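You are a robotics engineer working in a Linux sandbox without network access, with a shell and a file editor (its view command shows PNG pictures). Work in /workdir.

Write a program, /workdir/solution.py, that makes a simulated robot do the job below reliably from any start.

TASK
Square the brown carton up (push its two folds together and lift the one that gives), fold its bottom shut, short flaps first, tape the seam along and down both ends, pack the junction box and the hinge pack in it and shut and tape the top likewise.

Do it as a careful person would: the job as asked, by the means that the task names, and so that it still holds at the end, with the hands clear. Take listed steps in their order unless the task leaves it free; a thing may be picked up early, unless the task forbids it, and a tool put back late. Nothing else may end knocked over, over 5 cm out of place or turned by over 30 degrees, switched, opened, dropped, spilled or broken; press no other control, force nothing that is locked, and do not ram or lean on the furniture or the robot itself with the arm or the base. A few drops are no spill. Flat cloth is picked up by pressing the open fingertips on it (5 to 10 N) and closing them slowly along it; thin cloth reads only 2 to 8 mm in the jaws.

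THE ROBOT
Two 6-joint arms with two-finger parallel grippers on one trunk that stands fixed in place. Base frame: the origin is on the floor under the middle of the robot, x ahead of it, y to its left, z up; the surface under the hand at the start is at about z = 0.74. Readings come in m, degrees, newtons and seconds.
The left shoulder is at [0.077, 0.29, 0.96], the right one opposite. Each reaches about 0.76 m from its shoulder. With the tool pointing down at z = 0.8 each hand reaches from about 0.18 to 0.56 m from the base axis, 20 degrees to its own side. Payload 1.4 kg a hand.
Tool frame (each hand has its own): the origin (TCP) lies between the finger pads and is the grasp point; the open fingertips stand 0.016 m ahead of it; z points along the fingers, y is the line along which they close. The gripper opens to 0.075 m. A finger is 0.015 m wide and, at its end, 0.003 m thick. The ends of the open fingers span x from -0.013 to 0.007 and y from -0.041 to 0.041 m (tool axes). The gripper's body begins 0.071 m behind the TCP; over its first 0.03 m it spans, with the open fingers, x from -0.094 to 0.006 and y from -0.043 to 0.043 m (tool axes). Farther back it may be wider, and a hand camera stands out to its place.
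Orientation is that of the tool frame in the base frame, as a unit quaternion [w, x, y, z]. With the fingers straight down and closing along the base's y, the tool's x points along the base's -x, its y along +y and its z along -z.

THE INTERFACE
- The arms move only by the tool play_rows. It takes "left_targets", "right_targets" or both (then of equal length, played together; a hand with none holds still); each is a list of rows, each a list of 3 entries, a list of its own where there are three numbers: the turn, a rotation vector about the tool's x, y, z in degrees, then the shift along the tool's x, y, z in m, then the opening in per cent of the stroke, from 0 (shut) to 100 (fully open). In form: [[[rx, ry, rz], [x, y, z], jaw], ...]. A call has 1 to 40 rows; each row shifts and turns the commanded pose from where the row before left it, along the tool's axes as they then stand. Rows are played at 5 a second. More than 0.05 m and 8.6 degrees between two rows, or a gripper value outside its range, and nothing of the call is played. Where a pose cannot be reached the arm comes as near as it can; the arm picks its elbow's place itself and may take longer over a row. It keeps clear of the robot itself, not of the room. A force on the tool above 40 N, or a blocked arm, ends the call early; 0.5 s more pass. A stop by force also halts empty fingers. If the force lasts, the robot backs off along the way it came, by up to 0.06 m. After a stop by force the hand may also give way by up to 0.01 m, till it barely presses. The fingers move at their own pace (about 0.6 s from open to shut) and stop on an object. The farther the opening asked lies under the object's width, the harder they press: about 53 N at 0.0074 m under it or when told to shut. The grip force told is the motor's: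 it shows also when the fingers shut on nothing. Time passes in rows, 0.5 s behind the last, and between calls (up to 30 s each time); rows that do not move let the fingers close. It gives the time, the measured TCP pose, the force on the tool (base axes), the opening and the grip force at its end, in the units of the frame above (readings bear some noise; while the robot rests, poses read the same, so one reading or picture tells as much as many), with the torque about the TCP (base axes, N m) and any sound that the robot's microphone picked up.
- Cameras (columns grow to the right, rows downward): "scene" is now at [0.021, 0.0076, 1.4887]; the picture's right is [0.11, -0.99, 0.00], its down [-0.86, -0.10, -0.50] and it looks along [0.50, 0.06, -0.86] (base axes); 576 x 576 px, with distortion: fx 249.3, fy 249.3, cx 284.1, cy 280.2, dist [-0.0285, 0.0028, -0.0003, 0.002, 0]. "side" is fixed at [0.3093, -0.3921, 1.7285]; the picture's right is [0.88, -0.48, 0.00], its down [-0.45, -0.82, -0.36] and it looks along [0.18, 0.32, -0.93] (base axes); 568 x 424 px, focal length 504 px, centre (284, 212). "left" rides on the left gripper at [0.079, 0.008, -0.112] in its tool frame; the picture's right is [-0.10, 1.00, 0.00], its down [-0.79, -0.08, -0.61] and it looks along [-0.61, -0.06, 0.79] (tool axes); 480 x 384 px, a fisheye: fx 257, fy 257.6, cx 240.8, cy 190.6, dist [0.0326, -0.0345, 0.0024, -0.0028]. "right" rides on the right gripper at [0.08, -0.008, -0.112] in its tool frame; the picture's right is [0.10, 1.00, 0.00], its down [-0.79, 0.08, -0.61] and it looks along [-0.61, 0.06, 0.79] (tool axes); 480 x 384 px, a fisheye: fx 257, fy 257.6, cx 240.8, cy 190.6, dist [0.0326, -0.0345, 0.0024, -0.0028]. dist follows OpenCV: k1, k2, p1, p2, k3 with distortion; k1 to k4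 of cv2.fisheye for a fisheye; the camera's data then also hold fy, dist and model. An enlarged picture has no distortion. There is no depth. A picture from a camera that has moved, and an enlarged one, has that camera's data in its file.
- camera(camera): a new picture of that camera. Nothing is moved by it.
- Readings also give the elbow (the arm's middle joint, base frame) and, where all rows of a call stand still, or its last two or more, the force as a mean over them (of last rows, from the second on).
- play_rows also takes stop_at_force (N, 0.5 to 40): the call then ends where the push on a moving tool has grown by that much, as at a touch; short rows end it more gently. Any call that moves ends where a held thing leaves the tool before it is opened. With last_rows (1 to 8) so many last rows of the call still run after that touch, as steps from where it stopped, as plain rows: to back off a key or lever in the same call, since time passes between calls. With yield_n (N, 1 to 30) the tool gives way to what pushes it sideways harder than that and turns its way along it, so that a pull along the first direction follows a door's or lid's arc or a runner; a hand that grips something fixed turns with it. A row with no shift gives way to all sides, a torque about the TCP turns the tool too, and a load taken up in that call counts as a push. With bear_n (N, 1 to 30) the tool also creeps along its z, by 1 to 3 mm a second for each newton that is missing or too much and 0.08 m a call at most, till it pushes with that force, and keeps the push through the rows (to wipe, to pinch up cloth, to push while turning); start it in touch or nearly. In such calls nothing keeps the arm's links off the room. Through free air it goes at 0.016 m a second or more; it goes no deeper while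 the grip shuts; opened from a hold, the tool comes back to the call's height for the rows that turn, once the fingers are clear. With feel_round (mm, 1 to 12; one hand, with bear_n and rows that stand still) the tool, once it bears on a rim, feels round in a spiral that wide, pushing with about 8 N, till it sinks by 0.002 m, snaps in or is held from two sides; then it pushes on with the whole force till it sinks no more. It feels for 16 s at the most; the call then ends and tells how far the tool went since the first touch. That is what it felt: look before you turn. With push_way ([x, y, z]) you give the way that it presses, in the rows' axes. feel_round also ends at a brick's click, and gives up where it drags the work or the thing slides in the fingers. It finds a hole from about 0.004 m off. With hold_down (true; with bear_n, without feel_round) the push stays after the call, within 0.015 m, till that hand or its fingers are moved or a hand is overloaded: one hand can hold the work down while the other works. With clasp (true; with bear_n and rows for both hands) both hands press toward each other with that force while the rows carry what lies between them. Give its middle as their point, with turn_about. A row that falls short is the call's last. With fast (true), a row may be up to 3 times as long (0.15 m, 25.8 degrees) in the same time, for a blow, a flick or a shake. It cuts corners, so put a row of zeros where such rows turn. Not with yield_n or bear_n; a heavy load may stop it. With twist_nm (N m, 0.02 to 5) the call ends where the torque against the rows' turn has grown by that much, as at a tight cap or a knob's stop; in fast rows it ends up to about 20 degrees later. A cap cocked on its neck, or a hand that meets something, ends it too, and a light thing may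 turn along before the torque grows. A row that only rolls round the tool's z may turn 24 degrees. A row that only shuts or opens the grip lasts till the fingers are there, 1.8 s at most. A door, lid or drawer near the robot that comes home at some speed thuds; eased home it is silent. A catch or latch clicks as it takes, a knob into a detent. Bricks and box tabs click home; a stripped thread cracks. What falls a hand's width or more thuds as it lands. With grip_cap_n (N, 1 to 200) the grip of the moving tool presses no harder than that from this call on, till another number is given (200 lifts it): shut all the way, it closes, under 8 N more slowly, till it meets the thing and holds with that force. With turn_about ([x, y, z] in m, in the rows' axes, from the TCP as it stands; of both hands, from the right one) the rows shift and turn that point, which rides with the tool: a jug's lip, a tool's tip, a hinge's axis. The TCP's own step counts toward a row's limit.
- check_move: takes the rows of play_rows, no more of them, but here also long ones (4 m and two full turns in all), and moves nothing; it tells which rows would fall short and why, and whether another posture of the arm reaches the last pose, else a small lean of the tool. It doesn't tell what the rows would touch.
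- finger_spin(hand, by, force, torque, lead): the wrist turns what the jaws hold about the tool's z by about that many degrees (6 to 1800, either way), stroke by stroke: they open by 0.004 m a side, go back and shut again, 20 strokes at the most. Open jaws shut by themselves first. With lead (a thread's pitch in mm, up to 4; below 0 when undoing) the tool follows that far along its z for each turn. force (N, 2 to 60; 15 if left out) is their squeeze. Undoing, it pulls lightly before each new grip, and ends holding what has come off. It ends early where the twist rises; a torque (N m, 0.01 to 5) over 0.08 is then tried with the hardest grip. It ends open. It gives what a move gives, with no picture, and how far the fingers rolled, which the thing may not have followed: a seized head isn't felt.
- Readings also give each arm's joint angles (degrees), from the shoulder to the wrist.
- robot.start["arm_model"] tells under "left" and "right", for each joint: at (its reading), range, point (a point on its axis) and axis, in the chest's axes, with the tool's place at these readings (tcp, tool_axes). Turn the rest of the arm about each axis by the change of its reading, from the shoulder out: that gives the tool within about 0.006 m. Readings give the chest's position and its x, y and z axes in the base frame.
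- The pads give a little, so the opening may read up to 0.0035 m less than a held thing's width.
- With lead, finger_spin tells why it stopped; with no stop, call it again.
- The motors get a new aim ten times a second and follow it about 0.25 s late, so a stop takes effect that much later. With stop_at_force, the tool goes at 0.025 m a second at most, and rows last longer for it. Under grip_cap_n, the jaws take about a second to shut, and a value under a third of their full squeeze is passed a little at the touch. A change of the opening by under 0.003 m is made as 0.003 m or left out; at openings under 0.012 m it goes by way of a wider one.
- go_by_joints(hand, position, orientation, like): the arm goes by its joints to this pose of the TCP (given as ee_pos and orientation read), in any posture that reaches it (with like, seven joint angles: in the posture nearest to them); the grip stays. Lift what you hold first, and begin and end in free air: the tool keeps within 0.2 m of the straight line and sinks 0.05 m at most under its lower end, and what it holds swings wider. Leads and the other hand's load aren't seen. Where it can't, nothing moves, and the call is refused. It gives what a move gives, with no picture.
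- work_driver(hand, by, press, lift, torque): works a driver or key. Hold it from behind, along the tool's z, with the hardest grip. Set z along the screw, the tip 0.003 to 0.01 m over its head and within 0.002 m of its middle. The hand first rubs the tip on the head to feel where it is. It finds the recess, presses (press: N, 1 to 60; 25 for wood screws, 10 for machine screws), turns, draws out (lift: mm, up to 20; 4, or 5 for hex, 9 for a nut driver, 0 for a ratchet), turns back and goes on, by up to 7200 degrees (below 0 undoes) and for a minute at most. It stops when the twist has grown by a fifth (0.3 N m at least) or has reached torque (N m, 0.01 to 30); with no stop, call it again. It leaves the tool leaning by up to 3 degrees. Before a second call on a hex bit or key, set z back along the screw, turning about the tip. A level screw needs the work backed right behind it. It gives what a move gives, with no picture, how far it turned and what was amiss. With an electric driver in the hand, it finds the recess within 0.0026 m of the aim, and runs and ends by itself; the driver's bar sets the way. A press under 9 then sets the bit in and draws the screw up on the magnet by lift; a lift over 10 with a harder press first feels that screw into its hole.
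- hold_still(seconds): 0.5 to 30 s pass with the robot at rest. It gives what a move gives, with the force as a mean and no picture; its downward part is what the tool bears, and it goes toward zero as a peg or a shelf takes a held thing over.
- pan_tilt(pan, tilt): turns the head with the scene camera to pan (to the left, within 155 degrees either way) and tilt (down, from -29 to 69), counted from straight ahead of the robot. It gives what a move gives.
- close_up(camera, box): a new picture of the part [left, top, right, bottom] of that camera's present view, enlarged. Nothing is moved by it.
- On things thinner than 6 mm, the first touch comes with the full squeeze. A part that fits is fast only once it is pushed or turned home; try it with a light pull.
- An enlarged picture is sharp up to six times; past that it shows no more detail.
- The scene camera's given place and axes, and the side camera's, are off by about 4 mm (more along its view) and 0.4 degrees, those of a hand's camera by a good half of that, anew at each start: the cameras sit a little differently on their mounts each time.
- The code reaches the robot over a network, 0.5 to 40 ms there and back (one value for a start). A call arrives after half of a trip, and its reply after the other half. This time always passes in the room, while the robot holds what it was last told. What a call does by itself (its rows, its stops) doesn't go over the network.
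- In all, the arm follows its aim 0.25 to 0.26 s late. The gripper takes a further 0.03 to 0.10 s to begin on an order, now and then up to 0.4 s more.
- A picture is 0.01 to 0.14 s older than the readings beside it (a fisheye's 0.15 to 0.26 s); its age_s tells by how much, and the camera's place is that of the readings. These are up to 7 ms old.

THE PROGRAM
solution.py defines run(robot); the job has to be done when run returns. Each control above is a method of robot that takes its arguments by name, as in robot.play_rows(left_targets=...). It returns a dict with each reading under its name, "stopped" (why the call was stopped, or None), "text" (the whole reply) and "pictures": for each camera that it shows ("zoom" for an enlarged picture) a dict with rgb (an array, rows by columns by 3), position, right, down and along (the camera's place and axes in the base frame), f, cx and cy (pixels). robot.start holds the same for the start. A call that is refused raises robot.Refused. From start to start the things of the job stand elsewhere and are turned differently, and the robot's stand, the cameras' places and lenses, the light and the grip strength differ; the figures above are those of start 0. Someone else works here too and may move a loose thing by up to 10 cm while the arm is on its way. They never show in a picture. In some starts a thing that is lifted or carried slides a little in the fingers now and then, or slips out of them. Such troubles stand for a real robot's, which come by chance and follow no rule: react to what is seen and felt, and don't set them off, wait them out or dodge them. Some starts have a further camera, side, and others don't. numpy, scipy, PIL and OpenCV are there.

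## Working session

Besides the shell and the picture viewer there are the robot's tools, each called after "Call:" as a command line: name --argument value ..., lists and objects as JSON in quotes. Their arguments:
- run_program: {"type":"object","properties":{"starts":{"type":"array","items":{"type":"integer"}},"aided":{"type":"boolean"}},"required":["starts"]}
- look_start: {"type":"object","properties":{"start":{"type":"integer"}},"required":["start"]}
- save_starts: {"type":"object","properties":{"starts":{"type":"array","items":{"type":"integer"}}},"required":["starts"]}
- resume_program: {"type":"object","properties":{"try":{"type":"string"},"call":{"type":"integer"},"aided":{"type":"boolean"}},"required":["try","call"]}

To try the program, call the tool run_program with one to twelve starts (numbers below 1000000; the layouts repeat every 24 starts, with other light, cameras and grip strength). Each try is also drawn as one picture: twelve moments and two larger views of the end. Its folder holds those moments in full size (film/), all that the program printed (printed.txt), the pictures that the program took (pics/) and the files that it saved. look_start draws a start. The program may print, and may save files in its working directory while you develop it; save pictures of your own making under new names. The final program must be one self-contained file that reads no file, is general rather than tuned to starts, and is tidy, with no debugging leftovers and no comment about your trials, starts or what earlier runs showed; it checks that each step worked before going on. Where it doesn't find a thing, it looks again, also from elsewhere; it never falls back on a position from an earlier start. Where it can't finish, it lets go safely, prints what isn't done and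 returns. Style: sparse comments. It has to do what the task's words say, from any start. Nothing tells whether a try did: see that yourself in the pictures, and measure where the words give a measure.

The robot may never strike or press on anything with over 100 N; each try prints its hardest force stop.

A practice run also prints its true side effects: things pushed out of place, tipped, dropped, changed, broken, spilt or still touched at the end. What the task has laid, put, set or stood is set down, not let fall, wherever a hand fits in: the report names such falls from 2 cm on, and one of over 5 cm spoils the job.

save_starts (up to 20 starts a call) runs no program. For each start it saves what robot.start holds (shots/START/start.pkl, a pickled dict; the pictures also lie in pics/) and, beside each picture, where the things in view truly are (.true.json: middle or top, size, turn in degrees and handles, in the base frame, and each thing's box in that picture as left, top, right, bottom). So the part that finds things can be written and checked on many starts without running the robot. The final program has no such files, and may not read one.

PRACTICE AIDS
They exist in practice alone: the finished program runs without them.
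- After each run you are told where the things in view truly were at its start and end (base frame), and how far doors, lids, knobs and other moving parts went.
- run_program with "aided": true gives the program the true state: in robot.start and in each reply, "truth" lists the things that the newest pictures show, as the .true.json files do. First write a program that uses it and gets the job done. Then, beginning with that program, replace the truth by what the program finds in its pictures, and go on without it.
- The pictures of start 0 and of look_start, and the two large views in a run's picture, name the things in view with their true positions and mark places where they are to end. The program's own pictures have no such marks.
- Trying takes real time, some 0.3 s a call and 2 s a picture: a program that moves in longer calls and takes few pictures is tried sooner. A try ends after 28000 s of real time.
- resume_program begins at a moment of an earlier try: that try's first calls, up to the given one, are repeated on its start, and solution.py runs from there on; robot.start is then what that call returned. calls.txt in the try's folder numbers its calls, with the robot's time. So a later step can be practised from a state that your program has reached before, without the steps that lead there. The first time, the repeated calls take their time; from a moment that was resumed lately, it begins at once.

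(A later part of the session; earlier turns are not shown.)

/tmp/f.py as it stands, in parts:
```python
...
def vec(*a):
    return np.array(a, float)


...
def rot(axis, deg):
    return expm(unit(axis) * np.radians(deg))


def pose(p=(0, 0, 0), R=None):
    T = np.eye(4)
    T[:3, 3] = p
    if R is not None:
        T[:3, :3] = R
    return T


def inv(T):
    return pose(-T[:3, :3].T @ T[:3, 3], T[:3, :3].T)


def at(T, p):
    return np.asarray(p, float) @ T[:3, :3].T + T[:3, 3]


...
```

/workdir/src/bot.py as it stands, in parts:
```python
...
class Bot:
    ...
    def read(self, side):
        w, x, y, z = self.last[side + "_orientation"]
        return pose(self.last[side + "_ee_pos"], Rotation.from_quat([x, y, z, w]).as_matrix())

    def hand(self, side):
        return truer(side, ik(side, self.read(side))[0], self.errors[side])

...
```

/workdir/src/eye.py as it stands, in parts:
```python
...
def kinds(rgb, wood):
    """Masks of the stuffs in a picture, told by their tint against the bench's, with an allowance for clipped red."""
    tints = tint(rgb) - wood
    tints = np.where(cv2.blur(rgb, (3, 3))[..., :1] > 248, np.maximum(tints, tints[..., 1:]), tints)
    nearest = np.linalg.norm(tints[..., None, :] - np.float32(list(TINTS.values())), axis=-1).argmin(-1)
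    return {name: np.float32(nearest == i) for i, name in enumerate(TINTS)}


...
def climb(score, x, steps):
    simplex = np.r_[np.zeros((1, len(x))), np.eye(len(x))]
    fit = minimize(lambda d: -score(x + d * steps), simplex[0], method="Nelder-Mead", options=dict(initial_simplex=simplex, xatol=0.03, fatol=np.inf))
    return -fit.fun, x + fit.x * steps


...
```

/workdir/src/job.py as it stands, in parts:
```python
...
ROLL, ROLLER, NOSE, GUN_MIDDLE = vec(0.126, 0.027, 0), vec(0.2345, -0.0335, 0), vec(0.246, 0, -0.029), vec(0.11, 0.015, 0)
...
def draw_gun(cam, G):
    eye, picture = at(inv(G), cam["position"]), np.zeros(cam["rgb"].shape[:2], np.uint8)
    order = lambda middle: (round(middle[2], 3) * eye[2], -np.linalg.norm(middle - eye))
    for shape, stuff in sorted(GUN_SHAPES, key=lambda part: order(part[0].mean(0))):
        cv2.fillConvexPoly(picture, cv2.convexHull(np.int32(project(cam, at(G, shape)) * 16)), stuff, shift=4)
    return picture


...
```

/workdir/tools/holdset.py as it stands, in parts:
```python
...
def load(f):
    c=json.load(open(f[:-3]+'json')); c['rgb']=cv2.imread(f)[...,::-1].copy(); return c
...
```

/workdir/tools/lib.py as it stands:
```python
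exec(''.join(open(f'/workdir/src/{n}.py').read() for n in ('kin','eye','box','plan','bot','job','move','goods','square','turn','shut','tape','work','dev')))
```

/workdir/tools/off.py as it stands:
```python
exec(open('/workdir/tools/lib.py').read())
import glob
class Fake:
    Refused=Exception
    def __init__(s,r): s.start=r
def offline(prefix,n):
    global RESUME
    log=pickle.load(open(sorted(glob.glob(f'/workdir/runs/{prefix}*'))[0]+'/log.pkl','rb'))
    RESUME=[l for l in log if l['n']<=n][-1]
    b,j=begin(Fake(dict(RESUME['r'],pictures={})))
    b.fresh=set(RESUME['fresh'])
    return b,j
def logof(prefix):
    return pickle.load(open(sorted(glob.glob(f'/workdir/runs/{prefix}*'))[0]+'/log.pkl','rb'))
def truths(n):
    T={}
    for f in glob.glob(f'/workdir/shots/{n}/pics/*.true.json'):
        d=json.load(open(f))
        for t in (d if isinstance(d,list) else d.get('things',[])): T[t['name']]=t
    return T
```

Call:
run_program --starts '[203,193,186,191]' --aided true

```text
start 203: the program ran to its end; ended at 472 s after 262 calls; force stops 0; side effects: none; picture: runs/153_start203/film.png
truly, at the start (base frame, m): brown carton middle [0.356, -0.25, 0.738], turned -115.0 degrees; junction box middle [0.441, 0.071, 0.757], turned -9.0 degrees; brown carton inside top [0.32, -0.233, 0.81], turned -115.0 degrees; hinge pack middle [0.548, 0.014, 0.753], turned 42.0 degrees; brown carton left wall middle [0.369, -0.223, 0.744], turned to 2.0 degrees (shut 90.0, open 0.0); brown carton back wall middle [0.297, -0.377, 0.747], turned to 178.0 degrees (shut 90.0, open 0.0); brown carton front bottom flap middle [0.283, -0.216, 0.738], turned to 0.0 degrees (shut 90.0, open 0.0); brown carton left bottom flap middle [0.299, -0.19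, 0.744], turned to 0.0 degrees (shut 90.0, open 0.0); brown carton front top flap middle [0.43, -0.285, 0.738], turned to 0.0 degrees (shut 90.0, open 0.0); brown carton left top flap middle [0.439, -0.256, 0.744], turned to 0.0 degrees (shut 90.0, open 0.0); brown carton back bottom flap middle [0.223, -0.342, 0.747], turned to 0.0 degrees (shut 90.0, open 0.0); brown carton back top flap middle [0.37, -0.411, 0.747], turned to 0.0 degrees (shut 90.0, open 0.0); red tape gun middle [0.371, -0.604, 0.765], turned -24.0 degrees; leaflet middle [0.698, -0.281, 0.869], turned -107.0 degrees
truly, at the end (base frame, m): junction box middle [0.479, 0.264, 0.757], turned -5.0 degrees; brown carton inside top [0.468, -0.051, 0.892], turned -107.0 degrees; hinge pack middle [0.591, 0.18, 0.753], turned -12.0 degrees; brown carton left bottom flap middle [0.498, 0.046, 0.93], turned to 0.6 degrees (shut 90.0, open 0.0); brown carton front bottom flap middle [0.4, -0.03, 0.934], turned to 0.3 degrees (shut 90.0, open 0.0); brown carton left wall middle [0.499, 0.047, 0.853], turned to 90.3 degrees (shut 90.0, open 0.0); brown carton left top flap middle [0.499, 0.048, 0.775], turned to -1.2 degrees (shut 90.0, open 0.0); brown carton back bottom flap middle [0.543, -0.073, 0.934], turned to -8.7 degrees (shut 90.0, open 0.0); brown carton front top flap middle [0.401, -0.03, 0.771], turned to 1.4 degrees (shut 90.0, open 0.0); brown carton back wall middle [0.538, -0.071, 0.853], turned to 89.7 degrees (shut 90.0, open 0.0); red tape gun middle [0.397, -0.626, 0.765], turned -25.0 degrees; brown carton back top flap middle [0.538, -0.071, 0.771], turned to -0.4 degrees (shut 90.0, open 0.0)
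truly, parts that move: brown carton left wall turns from 90 (shut) to 0 (open) degrees: 2 at the start, 2 to 135 on the way, 90.3 at the end; brown carton back wall turns from 90 (shut) to 0 (open) degrees: 178 at the start, 45 to 178 on the way, 89.7 at the end; brown carton front bottom flap turns from 90 (shut) to 0 (open) degrees: 0 at the start, 0 to 0.3 on the way, 0.3 at the end; brown carton left bottom flap turns from 90 (shut) to 0 (open) degrees: 0 at the start, 0 to 1.5 on the way, 0.6 at the end; brown carton front top flap turns from 90 (shut) to 0 (open) degrees: 0 at the start, 0 to 4.2 on the way, 1.4 at the end; brown carton left top flap turns from 90 (shut) to 0 (open) degrees: 0 at the start, -3 to 0 on the way, -1.2 at the end; brown carton back bottom flap turns from 90 (shut) to 0 (open) degrees: 0 at the start, -27.6 to 0 on the way, -8.7 at the end; brown carton back top flap turns from 90 (shut) to 0 (open) degrees: 0 at the start, -3.1 to 0.6 on the way, -0.4 at the end

start 193: the program ran to its end; ended at 380 s after 216 calls; force stops 0; side effects: none; picture: runs/153_start193/film.png
truly, at the start (base frame, m): brown carton middle [0.501, -0.046, 0.738], turned -9.0 degrees; junction box middle [0.414, 0.223, 0.758], turned 120.0 degrees; brown carton inside top [0.495, -0.085, 0.81], turned -9.0 degrees; hinge pack middle [0.539, 0.303, 0.754], turned -166.0 degrees; brown carton left top flap middle [0.484, 0.035, 0.745], turned to 0.0 degrees (shut 90.0, open 0.0); brown carton front top flap middle [0.514, 0.034, 0.738], turned to 0.0 degrees (shut 90.0, open 0.0); brown carton left wall middle [0.471, -0.041, 0.745], turned to 2.0 degrees (shut 90.0, open 0.0); brown carton back top flap middle [0.652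, 0.011, 0.747], turned to 0.0 degrees (shut 90.0, open 0.0); brown carton left bottom flap middle [0.459, -0.118, 0.745], turned to 0.0 degrees (shut 90.0, open 0.0); brown carton front bottom flap middle [0.488, -0.126, 0.738], turned to 0.0 degrees (shut 90.0, open 0.0)
truly, at the end (base frame, m): brown carton middle [0.437, -0.027, 0.853], turned -106.0 degrees; junction box middle [0.489, 0.45, 0.758], turned -160.0 degrees; brown carton inside top [0.506, -0.047, 0.893], turned -106.0 degrees; hinge pack middle [0.583, 0.274, 0.754], turned -167.0 degrees; brown carton left bottom flap middle [0.535, 0.05, 0.931], turned to 0.0 degrees (shut 90.0, open 0.0); brown carton front bottom flap middle [0.438, -0.028, 0.935], turned to 0.9 degrees (shut 90.0, open 0.0); brown carton left wall middle [0.535, 0.05, 0.853], turned to 89.9 degrees (shut 90.0, open 0.0); brown carton left top flap middle [0.535, 0.051, 0.776], turned to -1.2 degrees (shut 90.0, open 0.0); brown carton front top flap middle [0.438, -0.028, 0.772], turned to 1.9 degrees (shut 90.0, open 0.0); brown carton back bottom flap middle [0.582, -0.07, 0.934], turned to -12.4 degrees (shut 90.0, open 0.0); brown carton right bottom flap middle [0.477, -0.145, 0.931], turned to -0.1 degrees (shut 90.0, open 0.0); brown carton back wall middle [0.575, -0.068, 0.853], turned to 90.1 degrees (shut 90.0, open 0.0); brown carton right wall middle [0.478, -0.145, 0.853], turned to 89.9 degrees (shut 90.0, open 0.0); brown carton back top flap middle [0.575, -0.068, 0.772], turned to -0.9 degrees (shut 90.0, open 0.0)
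truly, parts that move: brown carton left top flap turns from 90 (shut) to 0 (open) degrees: 0 at the start, -2.5 to 0.2 on the way, -1.2 at the end; brown carton front top flap turns from 90 (shut) to 0 (open) degrees: 0 at the start, 0 to 4.3 on the way, 1.9 at the end; brown carton left wall turns from 90 (shut) to 0 (open) degrees: 2 at the start, 2 to 135 on the way, 89.9 at the end; brown carton back top flap turns from 90 (shut) to 0 (open) degrees: 0 at the start, -1.7 to 0 on the way, -0.9 at the end; brown carton left bottom flap turns from 90 (shut) to 0 (open) degrees: 0 at the start, 0 to 0 on the way, 0 at the end; brown carton front bottom flap turns from 90 (shut) to 0 (open) degrees: 0 at the start, 0 to 0.9 on the way, 0.9 at the end; brown carton back bottom flap turns from 90 (shut) to 0 (open) degrees: 0 at the start, -32.7 to 0.6 on the way, -12.4 at the end; brown carton back wall turns from 90 (shut) to 0 (open) degrees: 178 at the start, 45 to 178 on the way, 90.1 at the end

start 186: the program ran to its end; ended at 686 s after 326 calls; force stops 0; side effects: none; picture: runs/153_start186/film.png
truly, at the start (base frame, m): brown carton middle [0.486, -0.175, 0.737], turned -71.0 degrees; junction box middle [0.468, 0.012, 0.756], turned 3.0 degrees; brown carton inside top [0.449, -0.188, 0.808], turned -71.0 degrees; hinge pack middle [0.617, 0.016, 0.752], turned 113.0 degrees; brown carton back bottom flap middle [0.454, -0.333, 0.746], turned to 0.0 degrees (shut 90.0, open 0.0); brown carton front bottom flap middle [0.409, -0.201, 0.737], turned to 0.0 degrees (shut 90.0, open 0.0); brown carton left bottom flap middle [0.403, -0.171, 0.743], turned to 0.0 degrees (shut 90.0, open 0.0); brown carton back wall middle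 [0.531, -0.307, 0.746], turned to 178.0 degrees (shut 90.0, open 0.0); brown carton left wall middle [0.476, -0.146, 0.743], turned to 2.0 degrees (shut 90.0, open 0.0); brown carton back top flap middle [0.608, -0.281, 0.746], turned to 0.0 degrees (shut 90.0, open 0.0); red tape gun middle [0.453, -0.563, 0.764], turned 1.0 degrees; brown carton front top flap middle [0.563, -0.148, 0.737], turned to 0.0 degrees (shut 90.0, open 0.0); brown carton left top flap middle [0.55, -0.121, 0.743], turned to 0.0 degrees (shut 90.0, open 0.0); leaflet middle [0.794, -0.279, 0.868], turned -95.0 degrees
truly, at the end (base frame, m): brown carton middle [0.397, -0.035, 0.851], turned -108.0 degrees; junction box middle [0.502, 0.272, 0.756], turned -2.0 degrees; brown carton inside top [0.465, -0.057, 0.891], turned -108.0 degrees; hinge pack middle [0.592, 0.172, 0.752], turned 167.0 degrees; brown carton right bottom flap middle [0.434, -0.154, 0.929], turned to -0.1 degrees (shut 90.0, open 0.0); brown carton left bottom flap middle [0.497, 0.04, 0.929], turned to 0.2 degrees (shut 90.0, open 0.0); brown carton right wall middle [0.434, -0.154, 0.851], turned to 90.2 degrees (shut 90.0, open 0.0); brown carton front bottom flap middle [0.398, -0.035, 0.933], turned to 0.8 degrees (shut 90.0, open 0.0); brown carton left wall middle [0.497, 0.04, 0.851], turned to 90.2 degrees (shut 90.0, open 0.0); brown carton right top flap middle [0.434, -0.153, 0.774], turned to 1.1 degrees (shut 90.0, open 0.0); brown carton back bottom flap middle [0.539, -0.08, 0.932], turned to -9.0 degrees (shut 90.0, open 0.0); brown carton left top flap middle [0.497, 0.04, 0.774], turned to -0.4 degrees (shut 90.0, open 0.0); brown carton back wall middle [0.534, -0.079, 0.851], turned to 89.8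 degrees (shut 90.0, open 0.0); brown carton front top flap middle [0.398, -0.036, 0.77], turned to 1.4 degrees (shut 90.0, open 0.0); red tape gun middle [0.458, -0.592, 0.764], turned 3.0 degrees; brown carton back top flap middle [0.534, -0.079, 0.77], turned to -0.3 degrees (shut 90.0, open 0.0)
truly, parts that move: brown carton back bottom flap turns from 90 (shut) to 0 (open) degrees: 0 at the start, -25.7 to 0 on the way, -9 at the end; brown carton front bottom flap turns from 90 (shut) to 0 (open) degrees: 0 at the start, 0 to 0.8 on the way, 0.8 at the end; brown carton left bottom flap turns from 90 (shut) to 0 (open) degrees: 0 at the start, 0 to 0.4 on the way, 0.2 at the end; brown carton back wall turns from 90 (shut) to 0 (open) degrees: 178 at the start, 45 to 178 on the way, 89.8 at the end; brown carton left wall turns from 90 (shut) to 0 (open) degrees: 2 at the start, 2 to 135 on the way, 90.2 at the end; brown carton back top flap turns from 90 (shut) to 0 (open) degrees: 0 at the start, -3.9 to 0.6 on the way, -0.3 at the end; brown carton front top flap turns from 90 (shut) to 0 (open) degrees: 0 at the start, 0 to 4.4 on the way, 1.4 at the end; brown carton left top flap turns from 90 (shut) to 0 (open) degrees: 0 at the start, -3.7 to 0 on the way, -0.4 at the end

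start 191: the program ran to its end; ended at 421 s after 230 calls; force stops 0; side effects: none; picture: runs/153_start191/film.png
truly, at the start (base frame, m): brown carton middle [0.444, -0.166, 0.733], turned -75.0 degrees; junction box middle [0.509, 0.003, 0.752], turned -160.0 degrees; brown carton inside top [0.405, -0.176, 0.804], turned -75.0 degrees; hinge pack middle [0.618, -0.035, 0.748], turned -118.0 degrees; brown carton left bottom flap middle [0.361, -0.157, 0.739], turned to 0.0 degrees (shut 90.0, open 0.0); brown carton front bottom flap middle [0.365, -0.187, 0.733], turned to 0.0 degrees (shut 90.0, open 0.0); brown carton left wall middle [0.436, -0.137, 0.739], turned to 2.0 degrees (shut 90.0, open 0.0); brown carton back bottom flap middle [0.401, -0.322, 0.742], turned to 0.0 degrees (shut 90.0, open 0.0); brown carton back wall middle [0.479, -0.301, 0.742], turned to 178.0 degrees (shut 90.0, open 0.0); brown carton left top flap middle [0.511, -0.117, 0.739], turned to 0.0 degrees (shut 90.0, open 0.0); brown carton front top flap middle [0.522, -0.145, 0.733], turned to 0.0 degrees (shut 90.0, open 0.0); brown carton back top flap middle [0.558, -0.281, 0.742], turned to 0.0 degrees (shut 90.0, open 0.0)
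truly, at the end (base frame, m): brown carton middle [0.404, -0.032, 0.847], turned -107.0 degrees; junction box middle [0.604, 0.192, 0.752], turned 168.0 degrees; brown carton inside top [0.473, -0.053, 0.887], turned -107.0 degrees; hinge pack middle [0.471, 0.279, 0.748], turned -2.0 degrees; brown carton left bottom flap middle [0.502, 0.042, 0.925], turned to 0.9 degrees (shut 90.0, open 0.0); brown carton front bottom flap middle [0.404, -0.032, 0.929], turned to 0.2 degrees (shut 90.0, open 0.0); brown carton left wall middle [0.502, 0.043, 0.847], turned to 88.2 degrees (shut 90.0, open 0.0); brown carton left top flap middle [0.502, 0.043, 0.77], turned to -1.1 degrees (shut 90.0, open 0.0); brown carton back bottom flap middle [0.546, -0.079, 0.928], turned to -9.1 degrees (shut 90.0, open 0.0); brown carton front top flap middle [0.405, -0.032, 0.766], turned to 1.7 degrees (shut 90.0, open 0.0); brown carton back wall middle [0.54, -0.078, 0.847], turned to 91.8 degrees (shut 90.0, open 0.0); red tape gun middle [0.382, -0.667, 0.76], turned 8.0 degrees; brown carton back top flap middle [0.541, -0.078, 0.766], turned to -1.0 degrees (shut 90.0, open 0.0)
truly, parts that move: brown carton left bottom flap turns from 90 (shut) to 0 (open) degrees: 0 at the start, 0 to 1.4 on the way, 0.9 at the end; brown carton front bottom flap turns from 90 (shut) to 0 (open) degrees: 0 at the start, 0 to 0.2 on the way, 0.2 at the end; brown carton left wall turns from 90 (shut) to 0 (open) degrees: 2 at the start, 2 to 135 on the way, 88.2 at the end; brown carton back bottom flap turns from 90 (shut) to 0 (open) degrees: 0 at the start, -27.8 to 0 on the way, -9.1 at the end; brown carton back wall turns from 90 (shut) to 0 (open) degrees: 178 at the start, 45 to 178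 on the way, 91.8 at the end; brown carton left top flap turns from 90 (shut) to 0 (open) degrees: 0 at the start, -2.9 to 0 on the way, -1.1 at the end; brown carton front top flap turns from 90 (shut) to 0 (open) degrees: 0 at the start, 0 to 3.9 on the way, 1.7 at the end; brown carton back top flap turns from 90 (shut) to 0 (open) degrees: 0 at the start, -3 to 0.6 on the way, -1 at the end
```

```bash
cd /workdir && cp final_148.py solution.py; for d in runs/153_*; do echo == $d; sed -n '/TRY/,$p' $d/out.txt | grep -av "see \[" | cut -c1-150; done
```

```text
== runs/153_start186
TRY 30 0.033
astray [ 3. -3.]
gun 34.0
129 handle R537,117,34 F0,0,1 o22
135 lifted K 466 -57 -108 roller 484 -105 -341 hat 90 91 67 F -1 0 -6 
skew -5
136 beside K 466 -57 -108 roller 170 -138 49 hat 92 34 106 F 2 -3 -6 
slid [26.0626  0.0291  0.0052]
roller off believed [ 0.097 -0.004 -0.092] off found [-0.002 -0.004 -0.024]
!! recover the gun has slid in the hand
142 nose K 465 -57 -108 roller 479 -143 -333 hat 89 89 66 F 0 -2 -1 
144 laid K 465 -57 -108 roller 499 -139 -310 hat 11 11 1 F -1 0 4 
RESULT [ 12. -15.   0.] -1 1.0

TRY 23 0.011
astray [ 2. -2.]
gun 39.0
160 handle R538,114,73 F0,0,2 o22
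166 lifted K 466 -57 -108 roller 494 -102 -358 hat 90 92 62 F 0 0 -6 
skew -5
167 beside K 466 -57 -108 roller 178 -129 9 hat 86 35 102 F 2 -2 -4 
slid [19.7326  0.0041  0.0061]
roller off believed [ 0.059 -0.003 -0.073] off found [-0.002 -0.003 -0.019]
!! recover the gun has slid in the hand
173 nose K 465 -57 -108 roller 482 -146 -319 hat 89 89 65 F 1 0 -2 
175 laid K 465 -57 -108 roller 497 -140 -310 hat 24 23 1 F -4 2 5 
RESULT [ 12. -15.   0.] 0 1.0

TRY 16 0.022
astray [ 3. -2.]
gun 37.0
191 handle R546,115,63 F-1,0,2 o22
197 lifted K 466 -57 -108 roller 499 -113 -340 hat 88 89 63 F 0 0 -6 
skew -5
198 beside K 466 -57 -108 roller 165 -139 -2 hat 82 36 101 F 2 -3 -4 
slid [14.9456  0.0139  0.0055]
roller off believed [ 0.059 -0.002 -0.053] off found [ 0.003 -0.002 -0.021]
!! recover the gun has slid in the hand
!! stopped stopped in row 8 (right hand): the held thing left the tool; the commanded pose is now the measured one
LOST
!! moved tape gun
restore [ 0.5459 -0.475   0.752 ] [92. -6. 90.]
berth 0 -12.89 -4.56 -2.45 0 19
berth 180 -2.5 -1.01 0.31 2002 7
berth -20 -7.72 -2.66 -2.59 1317 39
berth 20 1.08 0.15 0.17 0 4
shift 1.08 [ 0.17 -0.98 -0.  ] [ 0.3744 -0.5798  0.7722] 2.0
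aside -2
217 handle R345,113,196 F0,-1,4 o47
!! recover the handle is not in the hand
restore [ 0.5501 -0.474   0.7514] [93. -6. 89.]
berth 0 -12.94 -4.57 -2.45 0 19
berth 180 -2.94 -1.15 0.31 2002 7
berth -20 -7.65 -2.64 -2.59 1317 39
berth 20 1.08 0.15 0.17 0 4
shift 1.08 [ 0.17 -0.98 -0.  ] [ 0.3744 -0.5798  0.7722] 2.0
aside -2
229 handle R342,116,200 F2,-2,3 o47
!! recover the handle is not in the hand
restore [ 0.5549 -0.4719  0.7514] [95. -6. 90.]
berth 0 -12.96 -4.58 -2.45 0 19
berth 180 -2.65 -1.06 0.31 2002 7
berth -20 -7.05 -2.42 -2.39 1383 39
berth 20 0.51 -0.03 0.17 0 4
shift 0.51 [ 0.17 -0.98 -0.  ] [ 0.3744 -0.5798  0.7722] 2.0
aside -2
241 handle R339,115,202 F1,-1,4 o47
!! recover the handle is not in the hand
restore [ 0.5601 -0.4699  0.7515] [96. -6. 90.]
berth 0 -13.22 -4.66 -2.45 0 19
berth 180 -2.51 -1.01 0.31 2002 7
berth -20 -6.89 -2.37 -2.07 1077 39
berth 20 0.16 -0.15 0.17 0 4
shift 0.16 [ 0.17 -0.98 -0.  ] [ 0.3744 -0.5798  0.7722] 2.0
!r-6 aside -2
253 handle R333,114,207 F-2,0,2 o47
!! recover the handle is not in the hand
restore [ 0.5683 -0.4656  0.7508] [97. -6. 90.]
berth 0 -13.52 -4.76 -2.45 0 19
berth 180 -2.63 -1.04 0.09 2002 27
berth -20 -6.56 -2.26 -2.07 1077 39
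berth 20 -0.29 -0.3 -0.3 0 3
shift -0.29 [ 0. -1. -0.] [ 0.3744 -0.5798  0.7722] 2.0
aside -2
265 handle R326,101,212 F3,-2,10 o49
!! recover the handle is not in the hand
restore [ 0.5686 -0.4573  0.7516] [97. -6. 90.]
berth 0 -13.67 -4.82 -2.45 0 19
berth 180 -8.87 -3.13 -0.15 2002 8
berth -20 -6.98 -2.4 -2.39 1383 39
berth 20 -0.17 -0.26 0.17 0 4
shift -0.17 [ 0.17 -0.98 -0.  ] [ 0.3744 -0.5798  0.7722] 2.0
!r-8 aside -4
277 handle R319,110,213 F-5,1,2 o47
!! recover the handle is not in the hand
restore [ 0.578  -0.4543  0.7511] [98. -6. 90.]
berth 0 -14.12 -4.97 -2.45 0 19
berth 180 -8.74 -3.09 -0.15 2002 8
berth -20 -6.92 -2.38 -2.07 1077 39
berth 20 -0.29 -0.3 -0.3 0 3
shift -0.29 [ 0. -1. -0.] [ 0.3744 -0.5798  0.7722] 2.0
aside -2
289 handle R313,101,218 F1,-2,9 o48
!! recover the handle is not in the hand
restore [ 0.58   -0.4466  0.7503] [98. -7. 89.]
berth 0 -14.23 -5.0 -2.45 0 19
berth 180 -7.93 -2.82 -0.15 2002 8
berth -20 -7.4 -2.54 -2.39 1383 39
berth 20 -0.29 -0.3 -0.3 0 3
shift -0.29 [ 0. -1. -0.] [ 0.3744 -0.5798  0.7722] 2.0
aside -2
301 handle R305,101,219 F-2,0,8 o47
!! recover the handle is not in the hand
restore [ 0.6071 -0.4409  0.7513] [81. -6. 89.]
berth 0 -20.02 -6.93 -2.4 0 39
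berth 180 -12.65 -4.39 1.29 2002 10
berth -20 -15.99 -5.52 -2.84 0 35
berth 20 -2.42 -1.01 -0.7 0 22
shift -2.42 [-0.17 -0.98 -0.  ] [ 0.3744 -0.5798  0.7722] 2.0
!r-18 aside -2
!r-6 !r-9 !r-11 !r-14 !r-17 313 handle R316,88,263 F-7,1,9 o40
!r-7 !r-12 !r-18 314 up K 465 -57 -108 roller 97 -152 -209 hat 80 -6 83 F 0 -1 -3 
315 there K 465 -57 -108 roller 506 -76 -299 hat -160 -160 22 F -2 1 -2 
317 laid K 465 -57 -108 roller 510 -86 -303 hat -152 -152 20 F -2 2 3 
HALT the tape gun cannot be put back
== runs/153_start191
TRY 30 0.033
astray [ 2. -6.]
gun 17.0
141 handle R682,114,-48 F-2,3,1 o22
147 lifted K 472 -55 -107 roller 598 -116 -231 hat 101 91 75 F 0 0 -5 
skew -5
148 beside K 472 -55 -107 roller 184 -116 122 hat 103 31 109 F 1 -2 -5 
slid [31.9825  0.0267  0.0073]
roller off believed [ 0.104 -0.005 -0.121] off found [-0.004 -0.005 -0.028]
!! recover the gun has slid in the hand
!! stopped stopped in row 9 (right hand): the held thing left the tool; the commanded pose is now the measured one
LOST
!! moved tape gun
restore [ 0.4707 -0.5847  0.7494] [97. -7. 89.]
berth 0 -5.46 -2.08 -1.66 0 19
berth 180 -2.59 -1.04 -1.03 1984 19
berth -20 -5.71 -2.0 -2.01 363 38
berth 20 1.97 0.45 0.45 0 14
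shift 1.97 [-0.17 -0.98 -0.  ] [ 0.2779 -0.6791  0.7711] 9.0
aside 0
167 handle R485,110,142 F-1,1,2 o34
168 up K 472 -55 -107 roller 305 -131 -59 hat 97 -7 90 F 0 0 -5 
169 there K 472 -55 -107 roller 585 -123 -205 hat 11 3 23 F 1 0 -3 
171 laid K 472 -55 -107 roller 592 -136 -210 hat 8 0 21 F 0 0 1 
!! moved tape gun
restore [ 0.2679 -0.6669  0.7592] [9. 0. 0.]
RESULT [-10.  12.   0.] 0 1.0

TRY 17 0.015
astray [ 3. -6.]
gun 17.0
184 handle R663,115,-41 F0,1,2 o22
190 lifted K 472 -55 -107 roller 594 -117 -203 hat 96 89 72 F 1 -1 -6 
skew -5
191 beside K 472 -55 -107 roller 180 -116 69 hat 93 33 104 F 2 -2 -5 
slid [22.2966  0.0034  0.0105]
roller off believed [ 0.064 -0.003 -0.084] off found [-0.    -0.003 -0.024]
!! recover the gun has slid in the hand
197 nose K 472 -55 -107 roller 595 -146 -236 hat 101 91 69 F 0 0 -2 
199 laid K 472 -55 -107 roller 596 -140 -242 hat 40 33 1 F -2 4 3 
RESULT [ 24. -10.   0.] -2 1.0

TRY 2 0.029
astray [ 3. -4.]
gun 21.0
215 handle R673,114,-17 F-1,1,1 o22
!! stopped stopped in row 1 (right hand): the held thing left the tool; the commanded pose is now the measured one
!! recover stopped in row 1 (right hand):
LOST
restore [ 0.2987 -0.6916  0.7592] [8. 0. 0.]
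RESULT [ 22. -14.   0.] -1 1.0
== runs/153_start193
TRY 30 0.033
astray [ 4. -0.]
gun 48.0
127 handle R277,110,87 F0,0,1 o22
133 lifted K 506 -48 -106 roller 180 -114 -399 hat 95 89 65 F -1 0 -6 
skew -5
134 beside K 506 -48 -106 roller 167 -139 -15 hat 91 34 104 F 3 -3 -5 
slid [23.4735  0.026   0.0016]
roller off believed [ 0.089  0.    -0.067] off found [-0.002  0.    -0.006]
!! recover the gun has slid in the hand
140 nose K 506 -48 -106 roller 184 -147 -375 hat 99 91 68 F 1 0 -2 
142 laid K 506 -48 -106 roller 207 -140 -377 hat 30 23 2 F -5 -1 3 
RESULT [ 20. -14.   0.] -1 1.0

TRY 30 0.002
astray [5. 1.]
gun 41.0
158 handle R269,110,138 F-1,0,1 o22
164 lifted K 506 -48 -106 roller 187 -114 -431 hat 94 89 63 F -1 0 -7 
skew -5
165 beside K 506 -48 -106 roller 180 -124 -30 hat 90 34 104 F 4 -2 -4 
slid [19.235   0.0016  0.0029]
roller off believed [ 0.059  0.    -0.074] off found [ 0.001  0.    -0.017]
!! recover the gun has slid in the hand
171 nose K 506 -48 -106 roller 189 -147 -364 hat 96 89 68 F 1 -1 -1 
173 laid K 506 -48 -106 roller 204 -137 -374 hat 18 11 2 F -4 0 2 
RESULT [ 17. -11.   0.] -1 1.0

TRY 16 0.033
astray [6. 1.]
gun 55.0
189 handle R276,109,107 F0,0,1 o22
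195 lifted K 506 -48 -106 roller 198 -124 -401 hat 96 90 62 F -1 -1 -7 
skew -5
196 beside K 506 -48 -106 roller 156 -145 -64 hat 82 36 99 F 1 0 -3 
slid [14.0591  0.0247  0.0024]
roller off believed [ 0.059 -0.001 -0.028] off found [-0.004 -0.001 -0.003]
!! recover the gun has slid in the hand
slid [ 1.179  -0.0014  0.0019]
roller off believed [ 0.002 -0.005 -0.007] off found [ 0.001 -0.005 -0.003]
203 nose K 506 -48 -106 roller 184 -145 -379 hat 98 91 62 F 0 1 -2 
205 laid K 506 -48 -106 roller 195 -139 -379 hat 32 24 1 F -5 0 2 
RESULT [25. -5.  0.] 0 1.0
== runs/153_start203
TRY 30 0.033
astray [ 0. -5.]
gun 30.0
148 handle R569,112,-74 F0,1,3 o22
154 lifted K 469 -50 -107 roller 635 -107 -232 hat 63 88 71 F 0 0 -6 
skew -5
155 beside K 469 -50 -107 roller 173 -123 121 hat 98 32 106 F 0 -2 -3 
slid [25.759   0.0237  0.0097]
roller off believed [ 0.093  0.001 -0.093] off found [ 0.002  0.001 -0.028]
!! recover the gun has slid in the hand
161 nose K 469 -50 -107 roller 636 -147 -210 hat 64 89 72 F 0 0 -2 
!! stopped stopped in row 15 (right hand): the held thing left the tool; the commanded pose is now the measured one
LOST
!! moved tape gun
restore [ 0.4503 -0.585   0.769 ] [-135.  -20.  -91.]
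berth 0 -11.21 -3.98 -3.0 0 39
berth 180 -1.62 -0.71 -0.71 1974 21
berth -20 2.01 0.53 0.66 754 4
berth 20 -10.28 -3.61 -3.3 0 33
shift 2.01 [ 0.17  0.98 -0.  ] [ 0.31   -0.52    0.7823] -40.0
aside 0
178 handle R543,85,125 F1,0,1 o34
179 up K 469 -50 -107 roller 720 -151 -30 hat -134 1 93 F 3 -1 -6 
!r-5 !r-6 !r-7 !r-7 !r-7 !r-7 !r-6 180 there K 469 -50 -107 roller 597 -147 -189 hat -8 30 20 F 0 0 -3 
182 laid K 469 -50 -107 roller 600 -153 -194 hat -12 26 18 F -1 5 2 
!r-8 !! moved tape gun
restore [ 0.2855 -0.5264  0.7607] [-39.   0.   0.]
berth 0 2.49 0.77 0.77 0 5
berth 180 -10.84 -3.76 0.1 436 4
berth -20 -2.6 -1.13 -1.02 0 12
berth 20 -2.63 -1.12 -1.09 449 34
shift 2.49 [ 0.34  0.   -0.94] [ 0.2835 -0.587   0.7607] -25.0
aside -2
191 handle R522,109,-7 F-2,3,1 o22
192 up K 469 -50 -107 roller 619 -120 -158 hat -7 32 1 F 0 0 -6 
193 there K 469 -50 -107 roller 627 -119 -195 hat -4 21 1 F -2 2 -3 
195 laid K 469 -50 -107 roller 624 -138 -202 hat -13 11 0 F 0 0 4 
restore [ 0.2852 -0.5868  0.7607] [-24.   0.   0.]
RESULT [2. 1. 0.] 0 1.0

TRY 28 0.009
astray [ 2. -4.]
gun 28.0
207 handle R573,113,-43 F0,0,4 o22
213 lifted K 469 -50 -107 roller 636 -100 -238 hat 61 87 68 F 0 0 -6 
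skew -5
214 beside K 469 -50 -107 roller 179 -115 89 hat 91 33 104 F 0 -1 -2 
!! recover UNNOTICED
219 nose K 469 -50 -107 roller 642 -146 -168 hat 65 92 74 F 0 0 1 
221 laid K 469 -50 -107 roller 644 -139 -217 hat 4 30 2 F -2 2 0 
RESULT [ 13. -19.   0.] -1 1.0

TRY 1 0.022
astray [ 2. -3.]
gun 30.0
237 handle R579,112,-40 F-1,0,3 o22
243 lifted K 469 -50 -107 roller 647 -117 -230 hat 61 87 59 F 0 -1 -7 
skew -5
244 beside K 469 -50 -107 roller 160 -130 7 hat 74 35 93 F -2 -1 -3 
!! recover UNNOTICED
249 nose K 469 -50 -107 roller 642 -141 -233 hat 64 90 57 F -1 0 0 
251 laid K 469 -50 -107 roller 642 -139 -231 hat -4 21 0 F -2 2 1 
RESULT [ 27. -23.   0.] -1 1.0
```

```bash
cd /workdir && cat > tools/holdfit.py <<'EOF'
exec(open('/workdir/tools/off.py').read())
ims=[]
for f in sorted(glob.glob('/workdir/runs/15*/hold*.pkl')):
    D=pickle.load(open(f,'rb')); hand,H,G=D['hand'],D['H'],D['G']
    cams=[D['near'],D['far']]
    stuffs=[]
    for c,w in zip(cams,D['woods']):
        s=kinds(c['rgb'],w); stuffs.append(np.uint8(s["red"] + 2 * s["tape"] + 3 * s["wood"]))
    worth = (-0.3, 1, -1, -1), (-0.1, -0.5, 0.5, -0.5), (0, -0.5, -0.5, 0)
    def tally(cam,stuff,G):
        drawn = draw_gun(cam, G)
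        return cv2.calcHist([drawn, stuff], [0, 1], drawn, [3, 4], [1, 4, 0, 4])
    slid = lambda x: pose(R=rot(Y, x[0])) @ H @ pose((x[1], 0, x[2]))
    out=[]
    for use in ((0,1),(1,),(0,)):
        score=lambda x: sum((tally(cams[i],stuffs[i],hand@slid(x))*worth).sum() for i in use)-5e6*x[2]**2
        t=time.time(); _, x = max((climb(score, vec(turn, 0.01, 0), vec(10, 0.01, 0.005)) for turn in (-30, 0, 30)), key=lambda fit: fit[0])
        out.append(((x*(1,1000,1000)).round(),((at(inv(hand)@G,ROLLER)-at(slid(x),ROLLER))*1000).round()))
        if use==(0,1): best=x
    print(f[14:],*[f"{a} {b} |" for a,b in out])
    for c in cams:
        im=c['rgb'][...,::-1].copy()
        for P,col in ((hand@slid(best),(0,255,0)),):
            im[cv2.Canny(draw_gun(c,P)*80,10,20)>0]=col
        ims.append(cv2.resize(im,(320,300)))
while len(ims)%6: ims.append(ims[0]*0)
cv2.imwrite('/workdir/v/b.png',np.vstack([np.hstack(ims[i:i+6]) for i in range(0,len(ims),6)]))
EOF
python3 tools/holdfit.py
```

```text
153_start186/hold0138.pkl [29. 26.  7.] [-6. -4. -9.] | [30. 25.  7.] [-5. -4. -9.] | [31. 28.  2.] [-12.  -4.  -1.] |
153_start186/hold0169.pkl [22.  2.  7.] [ -5.  -3. -11.] | [22.  2.  8.] [ -5.  -3. -10.] | [ 8. 16.  2.] [ 21.  -3. -63.] |
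153_start186/hold0200.pkl [18. 13.  7.] [ -4.  -2. -12.] | [18. 13.  7.] [ -4.  -2. -12.] | [18. 15.  2.] [-9. -2. -6.] |
153_start191/hold0150.pkl [38. 22. 13.] [-9. -5. -3.] | [38. 21. 12.] [-8. -5. -2.] | [28. 28.  4.] [  2.  -5. -41.] |
153_start191/hold0193.pkl [28. -1. 13.] [-9. -3. -3.] | [28. -2. 14.] [-8. -3. -2.] | [12.  7.  2.] [ 21.  -3. -55.] |
153_start193/hold0136.pkl [26. 26.  2.] [-8.  0.  4.] | [26. 27.  3.] [-9.  0.  3.] | [25. 25.  2.] [-6.  0.  1.] |
153_start193/hold0167.pkl [24. -1.  3.] [-8.  0.  1.] | [25. -1.  7.] [-10.   0.   3.] | [24. -1.  1.] [-9.  0.  2.] |
153_start193/hold0198.pkl [15. 25.  4.] [-8. -1.  1.] | [15. 26.  3.] [-8. -1.  1.] | [17. 24.  1.] [-13.  -1.  11.] |
153_start193/hold0202.pkl [3. 1. 4.] [-5. -5. -1.] | [ 3. -3.  4.] [-2. -5.  3.] | [ 4. -1.  1.] [-9. -5.  9.] |
153_start203/hold0157.pkl [32. 19. 16.] [-5.  1. -6.] | [32. 17. 16.] [-4.  1. -5.] | [23. 24.  4.] [  6.   1. -35.] |
```

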